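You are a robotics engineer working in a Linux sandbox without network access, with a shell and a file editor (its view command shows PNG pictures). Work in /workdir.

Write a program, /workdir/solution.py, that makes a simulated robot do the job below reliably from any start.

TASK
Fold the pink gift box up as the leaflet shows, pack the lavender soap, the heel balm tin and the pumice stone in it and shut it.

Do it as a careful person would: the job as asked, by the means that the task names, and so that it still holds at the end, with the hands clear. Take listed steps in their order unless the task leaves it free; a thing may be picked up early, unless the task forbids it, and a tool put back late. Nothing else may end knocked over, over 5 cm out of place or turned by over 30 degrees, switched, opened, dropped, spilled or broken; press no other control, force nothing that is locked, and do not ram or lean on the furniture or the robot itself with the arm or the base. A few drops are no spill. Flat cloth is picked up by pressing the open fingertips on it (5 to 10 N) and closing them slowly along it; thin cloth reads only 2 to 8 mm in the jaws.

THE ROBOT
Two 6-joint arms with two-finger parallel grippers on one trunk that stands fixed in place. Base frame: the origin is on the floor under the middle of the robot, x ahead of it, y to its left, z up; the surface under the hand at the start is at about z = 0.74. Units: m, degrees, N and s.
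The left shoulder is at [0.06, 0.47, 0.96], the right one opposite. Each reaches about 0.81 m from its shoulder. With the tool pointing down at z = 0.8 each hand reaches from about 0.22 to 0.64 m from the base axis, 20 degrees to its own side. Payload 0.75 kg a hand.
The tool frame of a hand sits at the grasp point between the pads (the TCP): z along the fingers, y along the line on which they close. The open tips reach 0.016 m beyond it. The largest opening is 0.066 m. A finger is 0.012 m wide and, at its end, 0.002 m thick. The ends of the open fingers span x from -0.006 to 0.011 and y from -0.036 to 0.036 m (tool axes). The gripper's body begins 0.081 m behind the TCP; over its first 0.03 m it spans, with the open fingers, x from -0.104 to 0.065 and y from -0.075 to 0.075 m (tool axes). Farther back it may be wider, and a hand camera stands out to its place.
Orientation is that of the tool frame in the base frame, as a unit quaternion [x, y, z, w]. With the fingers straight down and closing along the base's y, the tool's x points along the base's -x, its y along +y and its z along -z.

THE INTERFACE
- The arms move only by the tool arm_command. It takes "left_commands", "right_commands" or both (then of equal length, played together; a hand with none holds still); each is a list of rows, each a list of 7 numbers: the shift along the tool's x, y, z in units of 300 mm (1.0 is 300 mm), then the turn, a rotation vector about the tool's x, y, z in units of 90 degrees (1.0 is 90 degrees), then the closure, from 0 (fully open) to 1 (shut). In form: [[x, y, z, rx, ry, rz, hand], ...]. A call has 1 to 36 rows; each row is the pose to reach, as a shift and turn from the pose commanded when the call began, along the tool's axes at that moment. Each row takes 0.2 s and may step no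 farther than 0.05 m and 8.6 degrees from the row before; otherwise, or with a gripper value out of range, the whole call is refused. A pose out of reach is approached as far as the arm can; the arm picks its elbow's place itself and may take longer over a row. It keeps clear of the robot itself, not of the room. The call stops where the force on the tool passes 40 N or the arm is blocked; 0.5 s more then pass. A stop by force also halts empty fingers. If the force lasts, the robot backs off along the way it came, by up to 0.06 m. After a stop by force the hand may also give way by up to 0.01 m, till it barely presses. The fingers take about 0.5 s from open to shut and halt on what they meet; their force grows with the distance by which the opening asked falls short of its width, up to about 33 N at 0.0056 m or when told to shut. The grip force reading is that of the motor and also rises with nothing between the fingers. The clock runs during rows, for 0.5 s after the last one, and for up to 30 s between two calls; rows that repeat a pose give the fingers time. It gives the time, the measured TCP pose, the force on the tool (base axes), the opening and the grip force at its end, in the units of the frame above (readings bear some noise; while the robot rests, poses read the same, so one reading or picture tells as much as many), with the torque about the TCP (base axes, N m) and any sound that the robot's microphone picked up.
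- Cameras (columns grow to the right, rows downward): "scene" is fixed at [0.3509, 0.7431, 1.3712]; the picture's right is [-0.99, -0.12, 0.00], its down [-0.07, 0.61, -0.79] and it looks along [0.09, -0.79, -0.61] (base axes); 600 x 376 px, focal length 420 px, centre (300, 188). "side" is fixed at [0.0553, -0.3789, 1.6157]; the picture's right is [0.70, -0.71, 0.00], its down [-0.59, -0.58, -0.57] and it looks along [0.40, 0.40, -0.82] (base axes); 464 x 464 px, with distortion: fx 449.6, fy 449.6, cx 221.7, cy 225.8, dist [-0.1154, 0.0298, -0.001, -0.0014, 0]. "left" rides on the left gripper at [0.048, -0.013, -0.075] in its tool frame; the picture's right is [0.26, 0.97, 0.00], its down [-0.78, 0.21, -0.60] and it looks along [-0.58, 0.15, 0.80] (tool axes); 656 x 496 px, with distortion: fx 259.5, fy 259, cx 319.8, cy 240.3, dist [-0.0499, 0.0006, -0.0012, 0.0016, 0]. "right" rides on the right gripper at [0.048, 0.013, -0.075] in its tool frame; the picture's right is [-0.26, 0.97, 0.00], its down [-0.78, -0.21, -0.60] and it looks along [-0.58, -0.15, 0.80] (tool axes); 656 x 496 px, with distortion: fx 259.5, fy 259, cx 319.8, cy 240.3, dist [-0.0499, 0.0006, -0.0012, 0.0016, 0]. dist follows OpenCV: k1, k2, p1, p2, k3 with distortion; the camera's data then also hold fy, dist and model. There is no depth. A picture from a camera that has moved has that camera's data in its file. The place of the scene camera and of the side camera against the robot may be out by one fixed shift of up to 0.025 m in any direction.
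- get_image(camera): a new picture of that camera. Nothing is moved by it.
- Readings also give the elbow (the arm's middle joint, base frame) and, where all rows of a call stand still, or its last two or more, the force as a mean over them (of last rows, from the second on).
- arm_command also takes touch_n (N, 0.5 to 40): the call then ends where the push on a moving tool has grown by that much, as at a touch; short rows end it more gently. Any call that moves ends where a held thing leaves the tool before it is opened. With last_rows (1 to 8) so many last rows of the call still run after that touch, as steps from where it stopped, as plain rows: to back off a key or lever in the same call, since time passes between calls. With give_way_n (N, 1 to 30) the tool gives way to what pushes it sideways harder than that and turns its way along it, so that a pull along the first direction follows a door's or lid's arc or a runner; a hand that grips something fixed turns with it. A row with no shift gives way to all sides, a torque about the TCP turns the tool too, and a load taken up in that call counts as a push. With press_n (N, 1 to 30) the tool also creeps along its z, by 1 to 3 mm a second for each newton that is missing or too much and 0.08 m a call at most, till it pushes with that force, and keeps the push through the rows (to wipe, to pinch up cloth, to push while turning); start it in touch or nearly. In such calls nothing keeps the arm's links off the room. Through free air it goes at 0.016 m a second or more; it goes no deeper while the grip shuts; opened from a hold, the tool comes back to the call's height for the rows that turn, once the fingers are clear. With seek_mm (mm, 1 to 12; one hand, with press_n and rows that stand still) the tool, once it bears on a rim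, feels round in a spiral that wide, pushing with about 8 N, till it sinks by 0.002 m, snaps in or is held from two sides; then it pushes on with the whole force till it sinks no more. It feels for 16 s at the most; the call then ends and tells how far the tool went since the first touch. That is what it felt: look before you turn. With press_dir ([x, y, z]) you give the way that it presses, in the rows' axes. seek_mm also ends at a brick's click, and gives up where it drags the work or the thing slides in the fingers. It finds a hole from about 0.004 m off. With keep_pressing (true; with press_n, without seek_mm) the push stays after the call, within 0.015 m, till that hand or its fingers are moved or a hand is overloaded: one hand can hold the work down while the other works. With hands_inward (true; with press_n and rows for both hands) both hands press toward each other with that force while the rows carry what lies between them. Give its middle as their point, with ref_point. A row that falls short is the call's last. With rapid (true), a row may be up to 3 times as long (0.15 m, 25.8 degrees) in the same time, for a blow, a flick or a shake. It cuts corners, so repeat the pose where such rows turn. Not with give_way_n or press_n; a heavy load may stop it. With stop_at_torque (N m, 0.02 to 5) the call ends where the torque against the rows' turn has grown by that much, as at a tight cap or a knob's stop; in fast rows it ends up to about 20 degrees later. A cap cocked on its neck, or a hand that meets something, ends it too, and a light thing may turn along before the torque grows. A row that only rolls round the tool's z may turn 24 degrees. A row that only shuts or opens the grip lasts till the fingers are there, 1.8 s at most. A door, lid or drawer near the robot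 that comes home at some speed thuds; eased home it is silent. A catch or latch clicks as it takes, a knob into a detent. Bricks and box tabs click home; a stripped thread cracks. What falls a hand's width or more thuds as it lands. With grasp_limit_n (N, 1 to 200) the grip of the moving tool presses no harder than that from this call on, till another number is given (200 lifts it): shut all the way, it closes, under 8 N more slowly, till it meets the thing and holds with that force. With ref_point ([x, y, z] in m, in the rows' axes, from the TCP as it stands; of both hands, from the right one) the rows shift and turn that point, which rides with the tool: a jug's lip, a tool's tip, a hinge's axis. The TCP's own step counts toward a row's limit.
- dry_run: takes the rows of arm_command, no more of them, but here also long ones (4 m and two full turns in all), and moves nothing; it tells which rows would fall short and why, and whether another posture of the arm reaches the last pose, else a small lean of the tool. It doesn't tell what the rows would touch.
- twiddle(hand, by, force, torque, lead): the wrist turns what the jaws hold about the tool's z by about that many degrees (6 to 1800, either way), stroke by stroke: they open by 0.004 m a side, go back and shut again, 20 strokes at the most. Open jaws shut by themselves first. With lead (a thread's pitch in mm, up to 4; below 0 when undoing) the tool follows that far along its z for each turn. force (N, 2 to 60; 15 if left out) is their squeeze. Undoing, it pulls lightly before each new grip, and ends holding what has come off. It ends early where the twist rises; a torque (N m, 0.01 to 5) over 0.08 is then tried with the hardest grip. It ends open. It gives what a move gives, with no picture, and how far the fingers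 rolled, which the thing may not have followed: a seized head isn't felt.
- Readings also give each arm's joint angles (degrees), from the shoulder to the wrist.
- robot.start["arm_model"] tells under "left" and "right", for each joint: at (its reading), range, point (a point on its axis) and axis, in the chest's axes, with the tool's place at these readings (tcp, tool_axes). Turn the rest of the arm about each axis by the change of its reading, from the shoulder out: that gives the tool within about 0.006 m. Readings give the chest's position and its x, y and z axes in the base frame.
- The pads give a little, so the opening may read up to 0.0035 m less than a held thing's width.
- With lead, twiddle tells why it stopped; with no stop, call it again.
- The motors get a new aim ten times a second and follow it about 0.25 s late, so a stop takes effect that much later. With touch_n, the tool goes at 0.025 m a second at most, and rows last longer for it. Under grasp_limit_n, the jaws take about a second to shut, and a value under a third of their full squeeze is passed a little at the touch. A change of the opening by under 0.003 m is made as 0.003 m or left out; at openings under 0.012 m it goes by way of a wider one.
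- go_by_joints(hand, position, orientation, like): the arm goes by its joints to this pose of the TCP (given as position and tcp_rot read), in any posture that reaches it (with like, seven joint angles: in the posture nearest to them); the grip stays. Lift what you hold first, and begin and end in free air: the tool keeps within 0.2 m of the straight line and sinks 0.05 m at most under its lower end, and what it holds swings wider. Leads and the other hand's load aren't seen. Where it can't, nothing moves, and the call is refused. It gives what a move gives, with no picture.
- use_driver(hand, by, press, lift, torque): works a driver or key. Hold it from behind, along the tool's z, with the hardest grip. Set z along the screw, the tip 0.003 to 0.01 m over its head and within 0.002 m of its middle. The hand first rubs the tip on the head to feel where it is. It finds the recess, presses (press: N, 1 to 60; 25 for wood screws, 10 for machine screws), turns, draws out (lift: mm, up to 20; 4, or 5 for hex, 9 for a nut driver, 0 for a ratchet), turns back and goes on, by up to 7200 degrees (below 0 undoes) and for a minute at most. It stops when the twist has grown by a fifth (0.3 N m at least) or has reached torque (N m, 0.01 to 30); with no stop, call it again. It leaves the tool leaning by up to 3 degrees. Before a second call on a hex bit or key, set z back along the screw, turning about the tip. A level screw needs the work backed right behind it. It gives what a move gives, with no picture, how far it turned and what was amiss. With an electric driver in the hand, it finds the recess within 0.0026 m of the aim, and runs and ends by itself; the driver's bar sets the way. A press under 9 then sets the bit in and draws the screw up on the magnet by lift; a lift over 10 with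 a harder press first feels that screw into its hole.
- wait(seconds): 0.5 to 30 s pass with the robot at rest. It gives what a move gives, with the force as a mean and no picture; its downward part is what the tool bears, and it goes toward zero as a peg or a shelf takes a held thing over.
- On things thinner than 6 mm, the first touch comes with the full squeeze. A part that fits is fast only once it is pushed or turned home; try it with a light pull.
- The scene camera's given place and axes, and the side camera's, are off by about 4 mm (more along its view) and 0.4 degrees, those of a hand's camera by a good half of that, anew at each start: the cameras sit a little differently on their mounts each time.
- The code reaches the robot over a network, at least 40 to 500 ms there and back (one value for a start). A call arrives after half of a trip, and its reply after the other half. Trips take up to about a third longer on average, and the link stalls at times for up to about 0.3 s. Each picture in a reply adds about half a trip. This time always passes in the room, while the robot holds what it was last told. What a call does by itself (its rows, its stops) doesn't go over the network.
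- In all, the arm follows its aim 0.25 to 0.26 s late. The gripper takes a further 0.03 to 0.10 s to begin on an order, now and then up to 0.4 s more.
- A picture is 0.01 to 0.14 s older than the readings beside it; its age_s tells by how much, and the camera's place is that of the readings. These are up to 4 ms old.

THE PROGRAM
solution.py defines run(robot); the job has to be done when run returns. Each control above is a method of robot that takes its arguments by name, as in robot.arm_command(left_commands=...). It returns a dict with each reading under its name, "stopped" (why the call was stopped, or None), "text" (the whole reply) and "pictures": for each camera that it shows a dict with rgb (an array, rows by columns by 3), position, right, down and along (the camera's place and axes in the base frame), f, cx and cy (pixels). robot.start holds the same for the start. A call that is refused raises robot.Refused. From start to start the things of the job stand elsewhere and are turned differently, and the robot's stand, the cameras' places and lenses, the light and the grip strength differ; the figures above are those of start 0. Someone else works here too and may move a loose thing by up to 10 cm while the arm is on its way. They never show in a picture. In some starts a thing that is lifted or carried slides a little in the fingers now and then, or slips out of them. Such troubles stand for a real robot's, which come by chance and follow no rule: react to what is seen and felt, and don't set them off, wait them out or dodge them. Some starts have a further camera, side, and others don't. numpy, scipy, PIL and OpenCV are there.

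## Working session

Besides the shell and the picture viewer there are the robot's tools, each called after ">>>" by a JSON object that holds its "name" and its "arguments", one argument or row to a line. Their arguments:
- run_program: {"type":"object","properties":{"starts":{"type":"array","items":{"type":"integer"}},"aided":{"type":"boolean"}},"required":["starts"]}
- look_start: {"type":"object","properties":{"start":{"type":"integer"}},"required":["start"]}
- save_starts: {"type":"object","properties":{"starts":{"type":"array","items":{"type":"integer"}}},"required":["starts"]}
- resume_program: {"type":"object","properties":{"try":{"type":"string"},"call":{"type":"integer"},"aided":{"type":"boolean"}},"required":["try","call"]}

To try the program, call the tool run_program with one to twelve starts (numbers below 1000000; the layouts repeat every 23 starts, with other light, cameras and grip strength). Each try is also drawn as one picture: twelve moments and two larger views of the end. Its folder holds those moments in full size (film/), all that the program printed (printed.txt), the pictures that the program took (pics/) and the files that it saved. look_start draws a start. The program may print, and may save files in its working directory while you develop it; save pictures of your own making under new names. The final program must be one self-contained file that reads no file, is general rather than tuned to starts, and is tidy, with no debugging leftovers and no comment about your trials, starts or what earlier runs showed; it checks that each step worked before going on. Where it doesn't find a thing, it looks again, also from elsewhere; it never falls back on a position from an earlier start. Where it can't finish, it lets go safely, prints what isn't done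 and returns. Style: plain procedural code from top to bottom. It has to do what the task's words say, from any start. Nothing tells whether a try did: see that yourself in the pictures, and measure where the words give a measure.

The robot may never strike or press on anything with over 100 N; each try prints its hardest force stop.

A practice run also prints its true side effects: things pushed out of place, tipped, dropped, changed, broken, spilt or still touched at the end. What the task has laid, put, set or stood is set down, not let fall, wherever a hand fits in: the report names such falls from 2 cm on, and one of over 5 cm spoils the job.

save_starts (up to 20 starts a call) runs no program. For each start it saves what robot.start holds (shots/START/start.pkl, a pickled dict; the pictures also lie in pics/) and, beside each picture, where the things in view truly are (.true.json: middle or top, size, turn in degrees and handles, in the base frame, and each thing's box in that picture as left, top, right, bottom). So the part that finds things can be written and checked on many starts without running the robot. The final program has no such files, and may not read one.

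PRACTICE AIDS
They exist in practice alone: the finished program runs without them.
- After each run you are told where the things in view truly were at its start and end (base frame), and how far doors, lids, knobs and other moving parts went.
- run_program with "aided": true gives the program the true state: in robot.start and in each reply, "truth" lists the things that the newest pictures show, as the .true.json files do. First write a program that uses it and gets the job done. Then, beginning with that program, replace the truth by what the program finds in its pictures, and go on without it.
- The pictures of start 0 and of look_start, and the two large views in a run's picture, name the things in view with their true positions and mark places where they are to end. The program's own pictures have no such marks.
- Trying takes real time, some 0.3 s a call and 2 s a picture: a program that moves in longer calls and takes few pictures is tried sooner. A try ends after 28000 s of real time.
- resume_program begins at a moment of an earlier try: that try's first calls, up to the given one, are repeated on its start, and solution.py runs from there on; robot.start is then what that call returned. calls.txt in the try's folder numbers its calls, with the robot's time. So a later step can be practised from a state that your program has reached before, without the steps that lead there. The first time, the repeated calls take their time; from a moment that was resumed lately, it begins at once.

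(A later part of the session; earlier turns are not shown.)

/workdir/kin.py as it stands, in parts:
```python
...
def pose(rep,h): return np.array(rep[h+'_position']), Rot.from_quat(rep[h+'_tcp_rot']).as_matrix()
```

```bash
cd /workdir; cat > L <<'E'
#!/bin/bash
# ./L pattern [width]
for d in $(ls -d /workdir/runs/${1}*); do echo "=== $(basename $d)"; sed 's/  */ /g; s/\[ /[/g; s/ \]/]/g; s/array//g; s/\.\([] ]\)/\1/g; s/; the commanded pose.*//' $d/log.txt | cut -c1-${2:-200}; done
E
./L 038 | grep -v '^ \. '; ./L 038_start0 | grep '^ \. '; ls runs/038_start0/pics | head -12
```

```text
=== 038_start0
clock 03:14:16
calib 8 worst 3.2 err [-0.3 -3.7 0.9] [-0.2 -0 -0.1 1.9 -0.1 -0.1][-1.3 -0.1 -1.6] [0.5 -0.9 2.1 -1.1 -3 4][-0.3 0.4 1.5]
S1 call 27 t=38 real=37 starting the crease of the far side
 0 drag [387.2 51.5 -21.2] err [0.2 -3.5 0.8] 324/0.96 
 1 survey [410 51.8 -8.1] err [-0 -2.2 -0.1] 378/1.00 
 2 drag [410 51 -8.1] err [-0 -3 -0.1] 328/0.96 
 3 survey [409.9 45.3 -5.1] err [0.9 -2.7 0.9] 385/1.00 
 4 pin [408.3 44.3 -5.1] err [-0.7 -3.7 0.9] 263/0.96 
  53 tip_blank/pin l tip [100.4 37.9 7.5] err [-2.2 2.2 -6.8] F [-3.2 3.8 2.4] w=0.0 fs=0 [409 48 -6]
  55 tip_blank/pin l tip [100.9 36.1 2.9] err [-2 0.6 -1.5] F [3.4 -1.5 25.6] w=0.0 fs=-0 [409 48 -6]
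 5 tip_blank [408.8 45 -5.2] err [-0.2 -3 0.8] 152/1.00 
  58 tip_blank/swing r tip [-113.5 -25 106.9] err [-2.4 1 -0.6] F [-2.9 -7.7 0.8] w=66.0 fs=-0 [409 48 -6]
  59 fold_sides/tip_blank r tip [-115.3 -27.5 10.6] err [-4.4 -1.3 -2.9] F [0.8 1.1 2.4] w=66.0 fs=-0 [409 48 -6]
  60 tip_blank/settle r tip [-114.3 -28.4 9.9] err [-3.4 -2.2 -3.5] F [-2.2 -5 2] w=66.0 fs=-0 [409 48 -6]
  61 tip_blank/settle r tip [-111.1 -26.1 13.1] err [-0.1 -0.2 -0.3] F [-3.5 -7.6 2.1] w=66.0 fs=-0 [409 48 -6]
  62 fold_sides/tip_blank r tip [-110.6 -25.9 5.3] err [0.5 -0.1 -0.2] F [-4.1 -9.1 7.2] w=66.0 fs=-0 [409 48 -6]
  63 fold_sides/tip_blank r tip [-104.1 -28.2 5.3] err [6.2 -2.8 -0] F [0.2 4 -1.7] w=66.0 fs=-0 [409 48 -6]
  65 fold_sides/tip_blank r tip [-95.2 -27.9 63.2] err [0.9 -0.2 -0.1] F [2 0.5 1.6] w=66.0 fs=2 [410 47 -5]
  66 tip_blank/lift l tip [101.7 34.4 101.4] err [-0.7 -0.7 -3] F [1.6 -0.7 -3.5] w=0.0 fs=9 [408 47 -5]
  67 fold_sides/tip_blank r tip [-121.1 -24.9 106.3] err [-0 0.8 -1.2] F [0.8 -0.1 -3.5] w=66.0 fs=9 [408 47 -5]
 6 survey [409 44.1 -4.1] err [1 -2.9 0.9] 378/1.00 fs=8(9)
S2 call 71 t=99 real=108 folding the far side
 7 drag [408.7 43.2 -4.1] err [0.7 -3.8 0.9] 299/0.89 ffe=-11(0) fbe=-12(1)
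 8 survey [407.7 42.8 -3.3] err [0.7 -2.2 0.7] 352/0.97 ffe=-7(0) fbe=-11(1)
 9 pin [411.8 42.8 -3.2] err [4.8 -2.2 0.8] 157/0.81 ffe=-6(0) fbe=-11(1)
 10 overfold [409 44.8 -3.4] err [0 -3.2 0.6] 286/1.00 fbe=-10(1)
 held fs=144 ffe=-22 fbe=-22
 11 survey [408.3 47 -2.1] err [0.3 -3 0.9] 384/0.99 fs=88(85) ffe=-8(-8) fbe=-9(-8)
S3 call 105 t=148 real=168 starting the crease of the near side
 12 pin [407.1 47.5 -2.1] err [-0.9 -2.5 0.9] 264/0.99 
 13 rock [406.8 46.7 -2.1] err [-1.2 -3.3 0.9] 223/1.00 
 14 survey [402.1 7.8 0.7] err [1.1 -2.2 0.7] 373/0.98 ns=20(19)
S4 call 124 t=183 real=210 folding the near side
 15 pin [399.9 6.2 0.7] err [-1.1 -3.8 0.7] 271/0.90 nfe=-11(0) nbe=-11(1)
 16 overfold [402.4 6.7 0.5] err [0.4 -2.3 0.5] 167/0.98 nfe=-10(0) nbe=-10(1)
 held ns=147 nfe=-29 nbe=-29
 17 survey [402.5 7 0.4] err [0.5 -2 0.4] 387/0.99 ns=90(86) nfe=5(-13) nbe=-14(-13)
END t=219 real=251 fw=0 wt=0 iw=-0 bw=0 lid=-0 flap=0 ns=86 nfe=-13 nbe=-13 nw=1 fs=85 ffe=-8 fbe=-8 fw=1 heel [134.9 -243.9 12] pumi [-29.4 -278.8 11] lave [233 -231.6 12]
=== 038_start11
clock 03:14:15
calib 9 worst 3.2 err [4.9 -3 -0.6] [0.9 0.8 -0.8 -1.6 -2.2 -2.6][-4 1.2 0.3] [-0 -0.7 0.3 -0.4 -0.6 -1.8][-0.3 -0.8 5.9]
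S1 call 27 t=39 real=38 starting the crease of the far side
 0 drag [378.8 -7.3 8.5] err [4.8 -3.3 -0.5] 253/0.92 
 1 survey [401.9 28.6 4.4] err [4.9 -4.4 -0.6] 309/0.97 
 2 drag [402.3 29.2 4.3] err [5.3 -3.8 -0.7] 303/0.94 
 3 survey [407.3 37.5 2.9] err [4.3 -4.5 -1.1] 311/0.99 
 4 pin [405.9 40 2.9] err [2.9 -2 -1.1] 200/0.96 
  53 tip_blank/pin l tip [101.2 36.4 11.2] err [-1.8 0.5 -3.2] F [1.3 -1.1 2.5] w=0.0 fs=0 [403 42 4]
  55 tip_blank/pin l tip [100.4 37.3 -0.1] err [-2.5 1.3 -4.5] F [-8.9 7 24.6] w=0.0 fs=-0 [403 42 4]
 5 tip_blank [407.4 38 2.8] err [4.4 -4 -1.2] 188/1.00 
  58 tip_blank/swing r tip [-111.9 -25.9 105.7] err [-0.9 -0.1 -1.7] F [-3 -7.6 1.3] w=65.9 fs=-0 [403 42 4]
  59 fold_sides/tip_blank r tip [-112.6 -27.2 9.7] err [-1.5 -1.4 -3.7] F [0.3 -0.8 2.4] w=65.9 fs=-0 [403 42 4]
  60 tip_blank/settle r tip [-113.8 -26.1 9.9] err [-2.7 -0.5 -3.5] F [-0.7 0.5 1.2] w=65.9 fs=-0 [403 42 4]
  61 tip_blank/settle r tip [-113.3 -26.2 9.9] err [-2.2 -0.5 -3.5] F [1.6 2.7 -1.1] w=65.9 fs=-0 [403 42 4]
  62 tip_blank/settle r tip [-113.4 -27.3 9.7] err [-2.3 -1.5 -3.7] F [0 0.1 -1.7] w=65.9 fs=-0 [403 42 4]
  63 fold_sides/tip_blank r tip [-111.9 -25.9 9] err [-0.9 -0.2 3.5] F [-2.1 -6.1 12.9] w=65.9 fs=-0 [403 42 4]
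  64 fold_sides/tip_blank r tip [-105.6 -29 9.5] err [6.3 -2.8 0.5] F [-2.3 4.3 0.6] w=65.9 fs=-0 [403 42 4]
  66 fold_sides/tip_blank r tip [-95.6 -28.8 66.7] err [1.7 0.3 -0.6] F [1.9 0.9 2.1] w=65.9 fs=1 [405 40 5]
  67 tip_blank/lift l tip [101.4 39.8 100.7] err [-0.2 1.8 -3.6] F [-0.5 0.4 -3.9] w=0.0 fs=5 [405 40 5]
  68 fold_sides/tip_blank r tip [-124.2 -26.5 106.3] err [-3.1 -0.9 -1.2] F [0.2 -0.8 -4.3] w=65.9 fs=5 [405 40 5]
 6 survey [409.1 35.6 4.1] err [4.1 -4.4 -0.9] 305/0.99 fs=5(5)
 7 drag [409 35.8 4] err [4 -4.2 -1] 305/0.97 
 8 survey [409.6 36.7 4.1] err [4.6 -4.3 -0.9] 304/0.97 
 9 pin [408.2 39.5 4.1] err [3.2 -1.5 -0.9] 201/0.95 
  87 tip_blank/pin l tip [99.1 34 10.4] err [-3.6 -2 -3.9] F [0.4 -1.5 1.9] w=0.0 fs=5 [405 41 5]
  89 tip_blank/pin l tip [102.1 36.4 -0.2] err [-1 0.6 -4.5] F [0.8 -1.8 20.8] w=0.0 fs=2 [405 41 5]
 10 tip_blank [410.3 37.5 3.9] err [5.3 -3.5 -1.1] 171/0.96 
  92 tip_blank/swing r tip [-111.4 -23.9 107.6] err [-0.6 1.8 0.2] F [-2.7 -5.7 1.7] w=65.7 fs=2 [405 41 5]
  93 fold_sides/tip_blank r tip [-112.6 -25.9 11.6] err [-1.6 -0.2 -1.8] F [0.5 1.1 2.1] w=65.7 fs=2 [405 41 5]
  94 tip_blank/settle r tip [-113 -26.1 11.4] err [-2 -0.4 -2] F [-0.9 0 1.7] w=65.7 fs=2 [405 41 5]
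  95 tip_blank/settle r tip [-113.8 -25.7 11.3] err [-2.7 -0.2 -2.2] F [-3.3 -4.4 3.1] w=65.7 fs=2 [405 41 5]
  96 tip_blank/settle r tip [-112.5 -27.4 11.3] err [-1.3 -1.7 -2.2] F [-3.6 -5.1 1.6] w=65.7 fs=2 [405 41 5]
  97 fold_sides/tip_blank r tip [-111.6 -26.7 8.9] err [-0.5 -1 3.5] F [-3.3 -8 16.9] w=65.9 fs=2 [405 41 5]
  98 fold_sides/tip_blank r tip [-107.1 -29.6 9.1] err [4.6 -2.4 0.2] F [-2.5 -0.4 2.3] w=65.9 fs=2 [405 41 5]
  100 fold_sides/tip_blank r tip [-98.2 -30.2 67.3] err [0.5 -0.5 -0.3] F [0.4 1.1 1.9] w=65.7 fs=15 [409 41 6]
  101 tip_blank/lift l tip [100.7 39.2 102.5] err [-0.2 0.8 -1.9] F [-0.2 0.2 -3.5] w=0.0 fs=17 [407 41 5]
  102 fold_sides/tip_blank r tip [-122.4 -23.4 108.9] err [-1.6 2.3 1.4] F [0 -0.4 -3.6] w=65.7 fs=17 [407 41 5]
 11 survey [411.6 37.1 4.6] err [4.6 -3.9 -0.4] 294/0.98 fs=17(17)
S2 call 106 t=153 real=169 folding the far side
 12 drag [411.6 37.5 4.5] err [4.6 -3.5 -0.5] 265/0.89 ffe=-11(0) fbe=-12(1)
 13 survey [411.5 38.9 4.2] err [4.5 -4.1 -0.8] 295/0.95 ffe=-11(0) fbe=-11(1)
 14 pin [410.5 40.8 4.1] err [3.5 -2.2 -0.9] 213/0.98 ffe=-11(0) fbe=-11(1)
 15 overfold [413.7 40.6 4.4] err [6.7 -3.4 -0.6] 221/0.97 ffe=-11(0) fbe=-10(1)
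 held fs=144 ffe=-23 fbe=-23
 16 survey [412.7 41.4 4.3] err [4.7 -4.6 -0.7] 295/0.97 fs=89(85) ffe=-10(-9) fbe=-10(-9)
S3 call 140 t=204 real=229 starting the crease of the near side
 17 drag [412.6 41.7 4.2] err [4.6 -4.3 -0.8] 295/0.96 
 18 survey [410 37.8 2.6] err [5 -4.2 -0.4] 294/0.94 
 19 pin [409.4 41 2.3] err [4.4 -1 -0.7] 214/0.92 
 20 rock [410.1 38.3 2.5] err [5.1 -3.7 -0.5] 244/1.00 
 21 survey [401.8 9.8 0.1] err [4.8 -4.2 -0.9] 258/0.92 ns=19(19)
S4 call 171 t=254 real=277 folding the near side
 22 pin [405.9 12.2 0.3] err [8.9 -1.8 -0.7] 205/0.75 nfe=-12(0) nbe=-8(1)
 23 overfold [401.5 8.9 0] err [4.5 -5.1 -1] 184/0.98 nfe=-12(0) nbe=-7(1)
 held ns=159 nfe=-72 nbe=-72
 24 survey [403 9.9 0.4] err [5 -4.1 -0.6] 355/0.93 ns=84(93) nfe=-26(-39) nbe=2(-40)
END t=291 real=319 fw=0 wt=0 iw=-0 bw=1 lid=-1 flap=0 ns=93 nfe=-39 nbe=-40 nw=1 fs=85 ffe=-9 fbe=-9 fw=1 heel [32 -309.1 12] pumi [-65.2 -340.5 11] lave [148.4 -241.8 12]
=== 038_start18
clock 03:14:16
calib 10 worst 3.9 err [0.8 -4.6 -0.9] [2.2 0.6 -0.3 -4.3 -2.4 -0.3][-0.1 0.2 -1.7] [-0.8 0.1 -0.3 0.2 1.9 -0.2][1.1 1.1 2.4]
S1 call 27 t=40 real=39 starting the crease of the far side
 0 drag [461.4 24 -8.9] err [0.4 -4 -0.9] 375/0.97 
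 1 survey [422.2 33.8 -4.5] err [0.2 -3.2 -1.5] 441/1.00 
 2 drag [421.7 33.4 -4.6] err [-0.3 -3.6 -1.6] 380/1.00 
 3 survey [415.9 36.7 -2.7] err [-0.1 -2.3 -1.7] 439/1.00 
 4 pin [416.5 36.3 -2.6] err [0.5 -2.7 -1.6] 241/0.98 
  53 tip_blank/pin l tip [98.9 34.9 11.9] err [-4.2 -0.6 -2.4] F [-0.3 0.3 2] w=0.0 fs=0 [416 39 -1]
  55 tip_blank/pin l tip [102.3 33.2 1.8] err [-0.9 -2.5 -2.5] F [-3.5 1.8 19.9] w=0.0 fs=-0 [416 39 -1]
 5 tip_blank [416.8 36.2 -2.8] err [0.8 -2.8 -1.8] 242/1.00 
  58 tip_blank/swing r tip [-111 -25.5 106.3] err [-0 0.3 -1.2] F [-3.7 -6.7 0.3] w=65.8 fs=-0 [416 39 -1]
  59 fold_sides/tip_blank r tip [-112.1 -27 11.9] err [-1.2 -1.1 -1.6] F [1.1 1.2 2.8] w=65.8 fs=-0 [416 39 -1]
  60 tip_blank/settle r tip [-112.4 -26.5 11.5] err [-1.4 -0.6 -2] F [0.5 -0.1 2.5] w=65.8 fs=-0 [416 39 -1]
  61 tip_blank/settle r tip [-112.8 -25.6 11.2] err [-1.7 0.1 -2.3] F [-0.6 0.5 1.2] w=65.8 fs=-0 [416 39 -1]
  62 tip_blank/settle r tip [-113.2 -28.5 10.1] err [-2.3 -2.5 -3.4] F [-2.5 -5.6 0.9] w=65.8 fs=-0 [416 39 -1]
  63 fold_sides/tip_blank r tip [-112.6 -27.8 6.6] err [-1.6 -1.8 1.1] F [-3.9 -6.9 9.8] w=66.1 fs=-0 [416 39 -1]
  64 fold_sides/tip_blank r tip [-111.5 -28.3 6.9] err [0.9 -0.5 0.3] F [-2.4 2.5 -0.6] w=66.1 fs=-0 [416 39 -1]
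  66 fold_sides/tip_blank r tip [-102.3 -30.5 66.3] err [0.6 -2.1 -0.1] F [0.7 0.8 2.2] w=65.8 fs=3 [416 38 -1]
  67 tip_blank/lift l tip [101.9 35.8 101] err [-0.7 -0.4 -3.4] F [-0.2 0.4 -3.2] w=0.0 fs=10 [416 38 -1]
  68 fold_sides/tip_blank r tip [-119.9 -27.6 106.6] err [0.9 -1.9 -0.8] F [-0.1 -0.7 -3.6] w=65.8 fs=10 [416 38 -1]
 6 survey [416.4 35.2 -1.7] err [0.4 -2.8 -0.7] 437/1.00 fs=8(10)
S2 call 72 t=105 real=111 folding the far side
 7 drag [416.5 34.8 -1.7] err [0.5 -3.2 -0.7] 353/0.95 ffe=-10(0) fbe=-11(1)
 8 survey [413 37.9 -0.4] err [0 -3.1 -1.4] 407/0.96 ffe=-7(0) fbe=-10(1)
 9 pin [415.3 37.2 -0.4] err [2.3 -3.8 -1.4] 297/1.00 fbe=-9(1)
 10 overfold [412.5 38.2 -0.4] err [-0.5 -2.8 -1.4] 303/1.00 fbe=-9(1)
 held fs=147 ffe=-28 fbe=-28
 11 survey [412 38 0.3] err [1 -3 -1.7] 459/1.00 fs=89(86) ffe=-12(-12) fbe=-12(-12)
S3 call 106 t=158 real=173 starting the crease of the near side
 12 drag [411.6 37.4 0.3] err [0.6 -3.6 -1.7] 404/0.99 
 13 survey [405.8 37.9 0.6] err [0.8 -2.1 -1.4] 459/1.00 
 14 pin [407.2 36.6 0.8] err [2.2 -3.4 -1.2] 328/0.97 
 15 rock [406.7 37.1 0.7] err [1.7 -2.9 -1.3] 316/1.00 
 16 survey [401.4 9.1 -0] err [-0.6 -2.9 -1] 465/1.00 ns=23(19)
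S4 call 137 t=209 real=233 folding the near side
 17 pin [403.2 7.5 0.2] err [1.2 -4.5 -0.8] 337/0.97 nfe=-12(0) nbe=-12(1)
 18 overfold [402.7 7.8 -0] err [0.7 -3.2 -1] 281/1.00 nfe=-11(0) nbe=-12(1)
 held ns=154 nfe=-56 nbe=-56
 19 survey [403.2 8.3 -0.3] err [0.2 -2.7 -1.3] 458/0.98 ns=92(90) nfe=-11(-28) nbe=-25(-28)
END t=247 real=270 fw=0 wt=0 iw=-0 bw=0 lid=-0 flap=1 ns=90 nfe=-28 nbe=-28 nw=1 fs=86 ffe=-12 fbe=-12 fw=1 heel [158.8 -236.6 12] pumi [-24 -265.4 11] lave [95.4 -356.9 12]
=== 038_start8
clock 03:14:16
calib 8 worst 4.8 err [0.8 -6.2 -0.5] [0.8 0.6 -1 0.1 -1.9 2.7][-0.9 -0.9 0.9] [-0.9 -0.3 -0.2 -0.8 1.4 1.3][2.4 1 5.1]
S1 call 27 t=41 real=39 starting the crease of the far side
 0 drag [357.2 -58.1 13.5] err [1.2 -6.1 -0.5] 296/0.99 
 1 survey [398.5 18.6 4.9] err [1.5 -6.4 -0.1] 323/0.97 
 2 drag [399.4 18.6 4.9] err [2.4 -6.4 -0.1] 337/0.99 
 3 survey [406 31.3 3.3] err [1 -6.7 -0.7] 318/0.98 
 4 pin [406.8 32.5 3.5] err [1.8 -5.5 -0.5] 198/1.00 
  53 tip_blank/pin l tip [99.4 34.2 10.4] err [-3.4 -1.8 -4] F [1 -0.5 2.7] w=0.0 fs=0 [405 38 4]
  55 tip_blank/pin l tip [102.9 36.9 2.7] err [-0.2 1.2 -1.7] F [0.5 -0.7 21.2] w=0.0 fs=-0 [405 38 4]
 5 tip_blank [404.2 31 3.2] err [-0.8 -7 -0.8] 186/0.99 
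  58 tip_blank/swing r tip [-112 -26.3 106.9] err [-1 -0.5 -0.5] F [-3.2 -6.6 0.8] w=65.6 fs=-0 [405 38 4]
  59 fold_sides/tip_blank r tip [-114 -27.4 11.3] err [-2.8 -1.8 -2.2] F [0 -0.3 1.3] w=65.6 fs=-0 [405 38 4]
  60 tip_blank/settle r tip [-113.5 -28.2 9.7] err [-2.4 -2.5 -3.8] F [-0.6 -3.3 2] w=65.6 fs=-0 [405 38 4]
  61 tip_blank/settle r tip [-112.7 -26 12] err [-1.6 -0.3 -1.5] F [-2.9 -5.5 1.2] w=65.6 fs=-0 [405 38 4]
  62 tip_blank/settle r tip [-111.5 -22.8 13.3] err [-0.6 2.8 -0.2] F [-1.8 -2.1 1.3] w=65.6 fs=-0 [405 38 4]
  63 fold_sides/tip_blank r tip [-110.9 -23.4 8.7] err [0 2.2 3.2] F [-1.2 -5.9 8.4] w=65.6 fs=-0 [405 38 4]
  64 fold_sides/tip_blank r tip [-102.7 -28.1 9.1] err [8.3 -4.1 0.4] F [-0.2 3.3 -1.9] w=66.0 fs=-0 [405 38 4]
  66 fold_sides/tip_blank r tip [-93.6 -27.2 66.7] err [0.9 0.6 0.4] F [1.3 1.1 2.5] w=65.6 fs=2 [405 37 4]
  67 tip_blank/lift l tip [106.7 39.5 100.1] err [1.1 1.8 -4.2] F [-0.1 -0.8 -3.1] w=0.0 fs=6 [405 38 4]
  68 fold_sides/tip_blank r tip [-121.9 -25.5 108.4] err [-1 0.2 0.9] F [0.2 0.5 -3.9] w=65.6 fs=6 [405 38 4]
 6 survey [406.1 31.1 3.8] err [1.1 -6.9 -0.2] 305/0.98 fs=6(6)
 7 drag [406.8 30.5 3.8] err [1.8 -7.5 -0.2] 335/1.00 
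 8 survey [407.5 35.2 3.3] err [1.5 -6.8 -0.7] 306/0.99 
 9 pin [408.7 36.7 3.4] err [2.7 -5.3 -0.6] 200/1.00 
  87 tip_blank/pin l tip [100 34.7 10] err [-2.9 -1.3 -4.4] F [1.2 -0.6 2.8] w=0.0 fs=6 [406 42 4]
  89 tip_blank/pin l tip [101.3 34.7 2.5] err [-1.6 -1.1 -1.8] F [2.6 -3.5 23.6] w=0.0 fs=2 [407 42 4]
 10 tip_blank [406.2 35.5 3.2] err [-0.8 -6.5 -0.8] 164/0.94 
  92 tip_blank/swing r tip [-112.4 -25.7 107] err [-1.5 -0 -0.5] F [-2.5 -6.1 1] w=66.0 fs=2 [407 42 4]
  93 fold_sides/tip_blank r tip [-114.5 -26.2 10.6] err [-3.5 -0.6 -2.9] F [-0.2 1.5 2.2] w=66.0 fs=2 [407 42 4]
  94 tip_blank/settle r tip [-114.4 -26.9 9.3] err [-3.3 -1.2 -4.1] F [-1.8 -1.7 1.4] w=66.0 fs=2 [407 42 4]
  95 tip_blank/settle r tip [-112.3 -28.2 10.1] err [-1 -2.4 -3.3] F [-2.6 -5.3 0.2] w=66.0 fs=2 [407 42 4]
  96 tip_blank/settle r tip [-110.9 -27.8 10.4] err [0.2 -1.9 -3] F [-1 -2.6 -0.8] w=66.0 fs=2 [407 42 4]
  97 fold_sides/tip_blank r tip [-109.8 -26.6 8.9] err [1.3 -0.8 3.4] F [-3.8 -8.8 11] w=66.0 fs=2 [407 42 4]
  98 fold_sides/tip_blank r tip [-98.7 -33.3 8.9] err [11.3 -6 0] F [1.7 3.4 -1.5] w=66.0 fs=2 [407 42 4]
  100 fold_sides/tip_blank r tip [-88.9 -32.8 66.2] err [1.9 -0.2 1.1] F [0.6 1.4 2.7] w=66.0 fs=14 [411 41 5]
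  101 tip_blank/lift l tip [105 37.2 101.9] err [-0.4 0.1 -2.5] F [0.3 -1.5 -4.6] w=0.0 fs=16 [409 41 5]
  102 fold_sides/tip_blank r tip [-121.8 -27.4 108.3] err [-0.8 -1.7 0.8] F [1 -0.8 -3.7] w=66.0 fs=16 [409 41 5]
 11 survey [409.6 33.9 4.1] err [0.6 -7.1 -0.9] 302/0.98 fs=17(16)
S2 call 106 t=159 real=176 folding the far side
 12 drag [410.4 33.6 4.1] err [1.4 -7.4 -0.9] 300/0.93 ffe=-10(0) fbe=-11(1)
 13 survey [408.9 34.6 3.8] err [0.9 -6.4 -0.2] 288/0.93 ffe=-7(0) fbe=-10(1)
 14 pin [414.8 36.2 4] err [6.8 -4.8 -0] 126/0.82 fs=23(16) ffe=-6(0) fbe=-10(1)
 15 overfold [411.4 36.6 4] err [2.4 -6.4 -1] 220/1.00 fs=24(16) fbe=-9(1)
 held fs=147 ffe=-28 fbe=-28
 16 survey [411.5 36.9 4] err [2.5 -6.1 -1] 321/0.93 fs=89(86) ffe=-12(-12) fbe=-12(-12)
S3 call 140 t=213 real=237 starting the crease of the near side
 17 drag [411.3 36.4 4] err [2.3 -6.6 -1] 324/0.94 
 18 survey [411.1 36.9 4] err [2.1 -6.1 -0] 323/0.93 
 19 pin [413.8 39.9 4.5] err [4.8 -3.1 0.5] 284/0.91 
 20 rock [409.4 36.6 3.9] err [0.4 -6.4 -0.1] 240/0.85 
 21 survey [398.1 10.6 0.4] err [2.1 -6.4 -0.6] 315/0.92 ns=21(22)
S4 call 170 t=262 real=285 folding the near side
 22 pin [398.3 12.5 0.2] err [2.3 -4.5 -0.8] 163/0.79 nfe=-12(0) nbe=-9(1)
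 23 overfold [396 9.6 0.3] err [-1 -7.4 -0.7] 218/0.92 nfe=-11(0) nbe=-8(1)
 held ns=139 nfe=-9 nbe=-9
 STOP 188 fold_sides/overfold stopped in row 4 (right hand): the held thing left the tool
!! folding the near side: stopped in row 4 (right hand): the held thing left the tool
 24 survey [401.3 8.8 0.9] err [2.3 -6.2 -0.1] 329/0.92 ns=87(82) nfe=-13(-1) nbe=-6(-1)
END t=308 real=339 fw=0 wt=0 iw=-0 bw=1 lid=-1 flap=0 ns=82 nfe=-1 nbe=-1 nw=1 fs=86 ffe=-12 fbe=-12 fw=1 heel [30.1 -303.3 12] pumi [-41.9 -298.2 11] lave [116.7 -262.6 12]
000_left.json
000_left.png
000_right.json
000_right.png
000_scene.json
000_scene.png
000_side.json
000_side.png
004_scene.json
004_scene.png
005_left.json
005_left.png
```

```bash
cd /workdir; ls; cat p1_base.py
```

```text
L
__pycache__
draw.py
hook.py
kin.py
lib2.py
log.txt
main.py
mk
model.py
mont.py
off.py
off2.py
old
ops.py
opt.py
opt2.py
p1_base.py
p2_vision.py
p3_ops.py
pics
runs
shots
solution.py
start0
t2.py
t3.py
tmpl.py
top.py
tv.py
v
vis0.py
"""Folds the pink gift box as its leaflet shows, packs the three gifts in it and shuts it.

Lengths are in mm, forces in N and angles in degrees; only joint angles are in radians.
The box frame lies under the middle of the box's floor, with y toward the lid and z up.
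"Near" is the side at -x, which faces the robot while the box is worked on.

Card springs back, so each crease is first started by pinning its flap and tipping the
rest of the box, and then bent past its final angle with a fingertip.
"""
import cv2
import numpy as np
from scipy.optimize import least_squares
from scipy.spatial.transform import Rotation

X, Y, Z = np.eye(3)
ZERO = np.zeros(3)
TABLE = 740.0
HANDS = ('left', 'right')
OPEN = 66.0
TIP = np.array([5.5, 0.0, 16.0])    # middle of the fingertips in the tool frame
JOINTS = [0, 1, 3, 4, 5, 6]         # the joints that move
FRICTION = np.radians([0.3, 0.8, 0.55, 0.3, 0.2, 0.3])    # a moving joint trails by this
SAG = np.radians([0.0, -1.1, -0.5, 0.0, -0.1, 0.0])
STIFFNESS = np.array([80, 190, 160, 25, 70, 10]) * 1000.0

link = {}     # the robot, its latest readings and what it has heard
arms = {}     # for each hand: its model, calibration and present aim
box = {}      # pose (x, y, yaw) and hinge angles of the box, as last seen


class Trouble(Exception):
    """A step went wrong and may be tried again."""


class Stuck(Exception):
    """The job cannot be finished."""


# ---------------------------------------------------------------- geometry

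def sin(degrees):
    return np.sin(np.radians(degrees))


def cos(degrees):
    return np.cos(np.radians(degrees))


def rotation(vector):
    return cv2.Rodrigues(np.asarray(vector, float))[0]


def rotation_vector(R):
    return Rotation.from_matrix(R).as_rotvec()


def turn(axis, degrees):
    return rotation(axis * np.radians(degrees))


def heading(degrees):
    return np.array([cos(degrees), sin(degrees), 0.0])


def frame(z, y):
    """Tool orientation with the fingers along z that close along y."""
    z = z / np.linalg.norm(z)
    y = y - z * (y @ z)
    y = y / np.linalg.norm(y)
    return np.column_stack([np.cross(y, z), y, z])


def lean(tilt, toward, camera):
    """Tool pointing down, its wrist leaning toward one heading and its camera facing another."""
    return turn(heading(toward + 90), tilt) @ frame(-Z, heading(camera - 90))


def astride(u, tilt, sideways, sense):
    """Tool that closes along u, leaning outward along u by tilt and across it by sideways."""
    z = -sin(tilt) * u - cos(tilt) * Z
    y = sense * (cos(tilt) * u - sin(tilt) * Z)
    return frame(cos(sideways) * z - sin(sideways) * np.cross(Z, u), y)


def low_corner(R, y=0.0):
    """The lower corner of the fingertip at y, in the tool frame."""
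    return np.array([5.5 - 4.5 * np.clip(R[2, 0] * 10, -1, 1), y, 16.0])


def raised(u, angle):
    """Direction and inner normal of a panel that lay along u and is folded up by angle."""
    return cos(angle) * u + sin(angle) * Z, cos(angle) * Z - sin(angle) * u


# ---------------------------------------------------------------- the blank

def both_halves(half):
    return half + [(-x, y) for x, y in reversed(half)]


def cut_panels():
    """name: (parent, point on the hinge, outward direction, outline), all as in the flat blank."""
    panels = {
        'floor': (None, (0, 0), Y, both_halves([(91.5, -76.5), (91.5, 76.5)])),
        'front wall': ('floor', (0, -76.5), -Y, both_halves([(91.5, -124.7), (91.5, -76.5)])),
        'wall top': ('front wall', (0, -124.7), -Y, both_halves([(87, -131.4), (87, -124.7)])),
        'inner wall': ('wall top', (0, -131.4), -Y, both_halves(
            [(34, -177.5), (34, -180.5), (68, -180.5), (68, -177.5), (86.5, -177.5), (87, -131.4)])),
        'back wall': ('floor', (0, 76.5), Y, both_halves([(91.5, 76.5), (91.5, 124.5)])),
        'lid': ('back wall', (0, 124.5), Y, both_halves([(87, 124.5), (87, 267.4)])),
        'flap': ('lid', (0, 267.4), Y, both_halves([(81.3, 267.4), (71, 307.7)]))}
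    for s, side in ((-1, 'near'), (1, 'far')):
        for name, parent, (x, y), u, outline in (
                ('side', 'floor', (91.5, 0), s * X,
                 [(91.5, -73.3), (139.6, -73.3), (139.6, 73.3), (91.5, 73.3)]),
                ('front ear', side + ' side', (117, -73.3), -Y,
                 [(95, -132.3), (127, -132.3), (138, -111.3), (139.5, -73.3), (95, -73.3)]),
                ('back ear', side + ' side', (117, 73.3), Y,
                 [(95, 73.3), (139.5, 73.3), (138, 108.7), (127, 127.7), (95, 127.7)]),
                ('wing', 'lid', (87, 200), s * X,
                 [(87, 129), (100, 135.7), (115, 150.7), (127, 175.7), (127, 245.7), (87, 260.7)])):
            panels[f'{side} {name}'] = (parent, (s * x, y), u, [(s * a, b) for a, b in outline])
    return {name: (parent, np.array([*hinge, 1.5]), u, np.array([(*p, 1.5) for p in outline]))
            for name, (parent, hinge, u, outline) in panels.items()}


def sample_outlines():
    """Points along all outlines: their panel, place and direction, and which are clear of corners."""
    samples = []
    for k, (_, _, _, outline) in enumerate(PANELS.values()):
        for a, b in zip(outline, np.roll(outline, -1, axis=0)):
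            length = np.linalg.norm(b - a)
            for s in np.arange(0, 1 - 1e-9, 1 / np.ceil(length / 6)):
                samples.append((k, a + s * (b - a), (b - a) / length, s > 0))
    return [np.array(column) for column in zip(*samples)]


PANELS = cut_panels()
HINGES = list(PANELS)[1:]
SAMPLE_PANEL, SAMPLE_PLACE, SAMPLE_ALONG, SAMPLE_USABLE = sample_outlines()


def panel_poses(angles):
    """Where each panel is in the box frame, for these hinge angles."""
    poses = {'floor': (np.eye(3), ZERO)}
    for name in HINGES:
        parent, hinge, u, _ = PANELS[name]
        R, t = poses[parent]
        fold = turn(np.array([u[1], -u[0], 0.0]), angles.get(name, 0.0))
        poses[name] = (R @ fold, R @ (hinge - fold @ hinge) + t)
    return poses


def box_frame():
    x, y, yaw = box['pose']
    return turn(Z, yaw), np.array([x, y, TABLE])


def in_box(point):
    R, t = box_frame()
    return R.T @ (point - t)


# ---------------------------------------------------------------- the arms

def call(name, **arguments):
    try:
        reply = getattr(link['robot'], name)(**arguments)
    except link['robot'].Refused as refusal:
        raise Trouble(f'the robot refused: {refusal}')
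    if 'left_position' in reply:
        link['readings'] = reply
    link['clicks'] += sum(line.count('click') for line in reply['text'].split('\n') if 'heard' in line)
    return reply


def connect(robot):
    link.update(robot=robot, readings=robot.start, clicks=0, scene=(np.eye(3), ZERO))
    chest = np.array(robot.start['chest position'])
    for hand in HANDS:
        model = robot.start['arm_model'][hand]
        axis = np.array(model['axis'])[JOINTS]
        arms[hand] = dict(
            at=np.radians(model['at'])[JOINTS], limits=np.radians(model['range'])[JOINTS],
            point=(np.array(model['point'])[JOINTS] + chest) * 1000,
            axis=axis / np.linalg.norm(axis, axis=1)[:, None],
            tcp=(np.array(model['tcp']) + chest) * 1000,
            tool=Rotation.from_matrix(np.array(model['tool_axes']).T).as_matrix(),
            offset=np.zeros(6), mount=ZERO, grip=OPEN, push=ZERO, unsure=True)
        arms[hand]['aim'] = joints(hand)


def forward(hand, q):
    """Place, orientation and Jacobian of the tool at these joint angles."""
    arm, R, t, points, axes = arms[hand], np.eye(3), ZERO, [], []
    for point, axis, change in zip(arm['point'], arm['axis'], q - arm['at']):
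        points.append(R @ point + t)
        axes.append(R @ axis)
        step = rotation(axis * change)
        R, t = R @ step, t + R @ (point - step @ point)
    p, axes = R @ arm['tcp'] + t, np.array(axes)
    return p, R @ arm['tool'], np.vstack([np.cross(axes, p - np.array(points)).T, axes.T])


def inverse(hand, p, R, q):
    """Joint angles near q for this pose, and whether they reach it."""
    for _ in range(60):
        p1, R1, J = forward(hand, q)
        error = np.r_[p - p1, 200 * rotation_vector(R @ R1.T)]
        if np.linalg.norm(error) < 0.02:
            break
        J[3:] *= 200
        step = np.linalg.solve(J.T @ J + 10 * np.eye(6), J.T @ error)
        q = np.clip(q + step * min(1, 0.3 / np.abs(step).max()), *arms[hand]['limits'].T)
    return q, np.linalg.norm(error) < 0.5


def shoulder(hand):
    return arms[hand]['point'][1]


def posture(hand, p, R):
    """Joint angles for this pose with the wrist bent downward, or None."""
    dx, dy, _ = p - shoulder(hand)
    swivel = np.arctan2(dy, dx) * np.sign(arms[hand]['axis'][0][2])
    for roll in (0, -2, 2):
        q, reached = inverse(hand, p, R, np.array([swivel, 0.6, 1.3, 0, 1.0, roll]))
        if reached and q[4] > 0:
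            return q
    return None


def read_pose(hand):
    readings = link['readings']
    return (np.array(readings[hand + '_position']) * 1000,
            Rotation.from_quat(readings[hand + '_tcp_rot']).as_matrix())


def joints(hand):
    """Joint angles as the motors read them."""
    coarse = np.radians(link['readings'][hand + '_joint angles'])[JOINTS]
    return inverse(hand, *read_pose(hand), coarse)[0]


def tool(hand):
    """Where the tool truly is."""
    return forward(hand, joints(hand) + arms[hand]['offset'])[:2]


def aimed(hand):
    return forward(hand, arms[hand]['aim'])[:2]


def opening(hand):
    return link['readings'][hand + '_gripper_width'] * 1000


def fingertip(hand, tip=TIP):
    """Where this point of the tool is in the box frame."""
    p, R = tool(hand)
    return in_box(p + R @ tip)


def waypoint(p=None, R=None, by=ZERO, grip=None, push=None, step=25, rows=1):
    """A pose, opening and push (base frame) to go to; what is left out stays as it was."""
    return dict(p=p, R=R, by=by, grip=grip, push=push, step=step, rows=rows)


def at(point, R, tip=TIP, push=None, **more):
    """A waypoint that puts the tool's point tip at a point of the box frame."""
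    Rb, tb = box_frame()
    return waypoint(Rb @ (point - R @ tip) + tb, Rb @ R, push=None if push is None else Rb @ push, **more)


def interpolate(hand, way):
    """One pose, opening and push for each row of a way."""
    p0, R0 = aimed(hand)
    grip0, push0, path = arms[hand]['grip'], arms[hand]['push'], []
    for w in way:
        p, R, grip, push = (old if w[key] is None else w[key]
                            for key, old in (('p', p0), ('R', R0), ('grip', grip0), ('push', push0)))
        p, twist = p + w['by'], rotation_vector(R0.T @ R)
        count = int(np.ceil(max(w['rows'], np.linalg.norm(push - push0) / 7, np.linalg.norm(p - p0) / w['step'],
                                np.degrees(np.linalg.norm(twist)) / 7)))
        for s in np.arange(1, count + 1) / count:
            path.append((p0 + s * (p - p0), R0 @ rotation(s * twist),
                         grip0 + s * (grip - grip0), push0 + s * (push - push0)))
        p0, R0, grip0, push0 = p, R, grip, push
    return path


def compensate(hand, path):
    """The commands that take the soft joints along a path, against sag, friction and the push."""
    arm = arms[hand]
    q, lag, plan = arm['aim'], arm['lag'], []
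    for p, R, grip, push in path:
        q1, reached = inverse(hand, p, R, q)
        if not reached:
            raise Trouble(f'the {hand} hand cannot reach {np.round(p)}')
        lag = lag + (FRICTION * np.sign(q1 - q) - lag) * (1 - np.exp(-np.abs(q1 - q) / np.radians(0.4)))
        q = q1
        strain = forward(hand, q)[2][:3].T @ push / STIFFNESS
        command = forward(hand, q - arm['offset'] + SAG + lag + strain)[:2]
        plan.append(dict(aim=q, lag=lag, grip=grip, push=push, command=command))
    return plan


def as_row(hand, planned):
    (p0, R0), (p, R) = arms[hand]['command'], planned['command']
    closure = np.clip(1 - planned['grip'] / OPEN, 0, 1)
    return np.r_[R0.T @ (p - p0) / 300, rotation_vector(R0.T @ R) / (np.pi / 2), closure].tolist()


def move(ways, slips=0):
    """Plays ways for one or both hands. Card may slide out of the fingers so many times."""
    if slips:
        ways = {**{hand: [waypoint()] for hand in HANDS}, **ways}
    paths = {hand: interpolate(hand, way) for hand, way in ways.items()}
    count = max(map(len, paths.values()))
    plans = {hand: compensate(hand, path + path[-1:] * (count - len(path))) for hand, path in paths.items()}
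    first = 0
    while first < count:
        parts = {hand: plan[first:first + 36] for hand, plan in plans.items()}
        stop = call('arm_command', **{hand + '_commands': [as_row(hand, row) for row in part]
                                      for hand, part in parts.items()})['stopped']
        words = (stop or '').replace(':', ' ').split()
        done = min(int(words[words.index('row') + 1]) if 'row' in words else 36, count - first)
        for hand, part in parts.items():
            arms[hand].update(part[done - 1])
        first += done
        if not stop:
            continue
        for hand in HANDS:
            arms[hand].update(command=forward(hand, joints(hand) + SAG)[:2], unsure=True)
        if slips and 'left the tool' in stop:
            first, slips = first - 1, slips - 1
            continue
        for hand in HANDS:
            relax(hand)
        raise Trouble(stop)


def go(hand, *way, slips=0):
    move({hand: way}, slips)


def relax(hand):
    """Aims at where the hand is."""
    arms[hand].update(aim=joints(hand) + arms[hand]['offset'], lag=np.zeros(6), push=ZERO)


def settle(hand, within=1.0, times=3):
    """Nudges a free hand until it is where it is aimed."""
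    arm, most = arms[hand], 2 * FRICTION + 0.005
    for _ in range(times):
        if np.linalg.norm(tool(hand)[0] - aimed(hand)[0]) < within:
            break
        arm['lag'] = np.clip(arm['lag'] + arm['aim'] - joints(hand) - arm['offset'], -most, most)
        go(hand, waypoint())


def swing(**targets):
    """Takes hands through free air to waypoints, joint by joint, so that no wrist winds up."""
    ways = {}
    for hand, target in targets.items():
        q0, q1 = arms[hand]['aim'], posture(hand, target['p'], target['R'])
        if q1 is None:
            raise Trouble(f'the {hand} hand cannot reach {np.round(target["p"])}')
        poses = [forward(hand, q)[:2] for q in np.linspace(q0, q1, 9)]
        count = sum(max(np.linalg.norm(p1 - p0) / 30, np.degrees(np.linalg.norm(rotation_vector(R0.T @ R1))) / 6.2)
                    for (p0, R0), (p1, R1) in zip(poses, poses[1:]))
        ways[hand] = [waypoint(*forward(hand, q)[:2], grip=target['grip'], push=ZERO, step=40)
                      for q in np.linspace(q0, q1, int(count) + 2)[1:]]
    move(ways)


def jump(hand, target):
    """Goes to a waypoint with an absolute command, after which the commanded pose is known exactly."""
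    arm = arms[hand]
    q = posture(hand, target['p'], target['R']) - arm['offset'] + SAG
    p, R, _ = forward(hand, q)
    call('go_by_joints', hand=hand, position=(p / 1000).tolist(),
         orientation=Rotation.from_matrix(R).as_quat().tolist(), like=np.insert(np.degrees(q), 2, 0).tolist())
    relax(hand)
    arm.update(command=(p, R), lag=q - SAG - joints(hand), unsure=False)


def lookout(hand, shift=ZERO):
    """The pose, clear of the other hand's work, from which a hand watches the box."""
    s = 1 if hand == 'left' else -1
    return waypoint(np.array([385, 20 + s * 240, TABLE + 240]) + shift, lean(12, s * 90, 180), grip=OPEN)


def park(*hands):
    swing(**{hand: lookout(hand) for hand in hands})
    for hand in hands:
        if arms[hand]['unsure']:
            jump(hand, lookout(hand))


def lift(*hands, by=100):
    move({hand: [waypoint(push=ZERO), waypoint(by=by * Z, step=20)] for hand in hands})


def back_off():
    """Lets go of the card and draws both hands back and up."""
    ways = {}
    for hand in HANDS:
        relax(hand)
        p, R = aimed(hand)
        pinching = arms[hand]['grip'] < 1 < opening(hand)
        ways[hand] = [waypoint(grip=opening(hand) + 16 if pinching else None, rows=4)]
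        if p[2] < TABLE + 170:
            back = -40 * R[:, 2]
            ways[hand] += [waypoint(by=back, step=8), waypoint(by=max(TABLE + 150 - (p + back)[2], 0) * Z, step=15)]
    for hand in sorted(HANDS, key=lambda h: -aimed(h)[0][2]):
        try:
            go(hand, *ways[hand], slips=1)
        except Trouble as trouble:
            print(f'Backing off: {trouble}')
```

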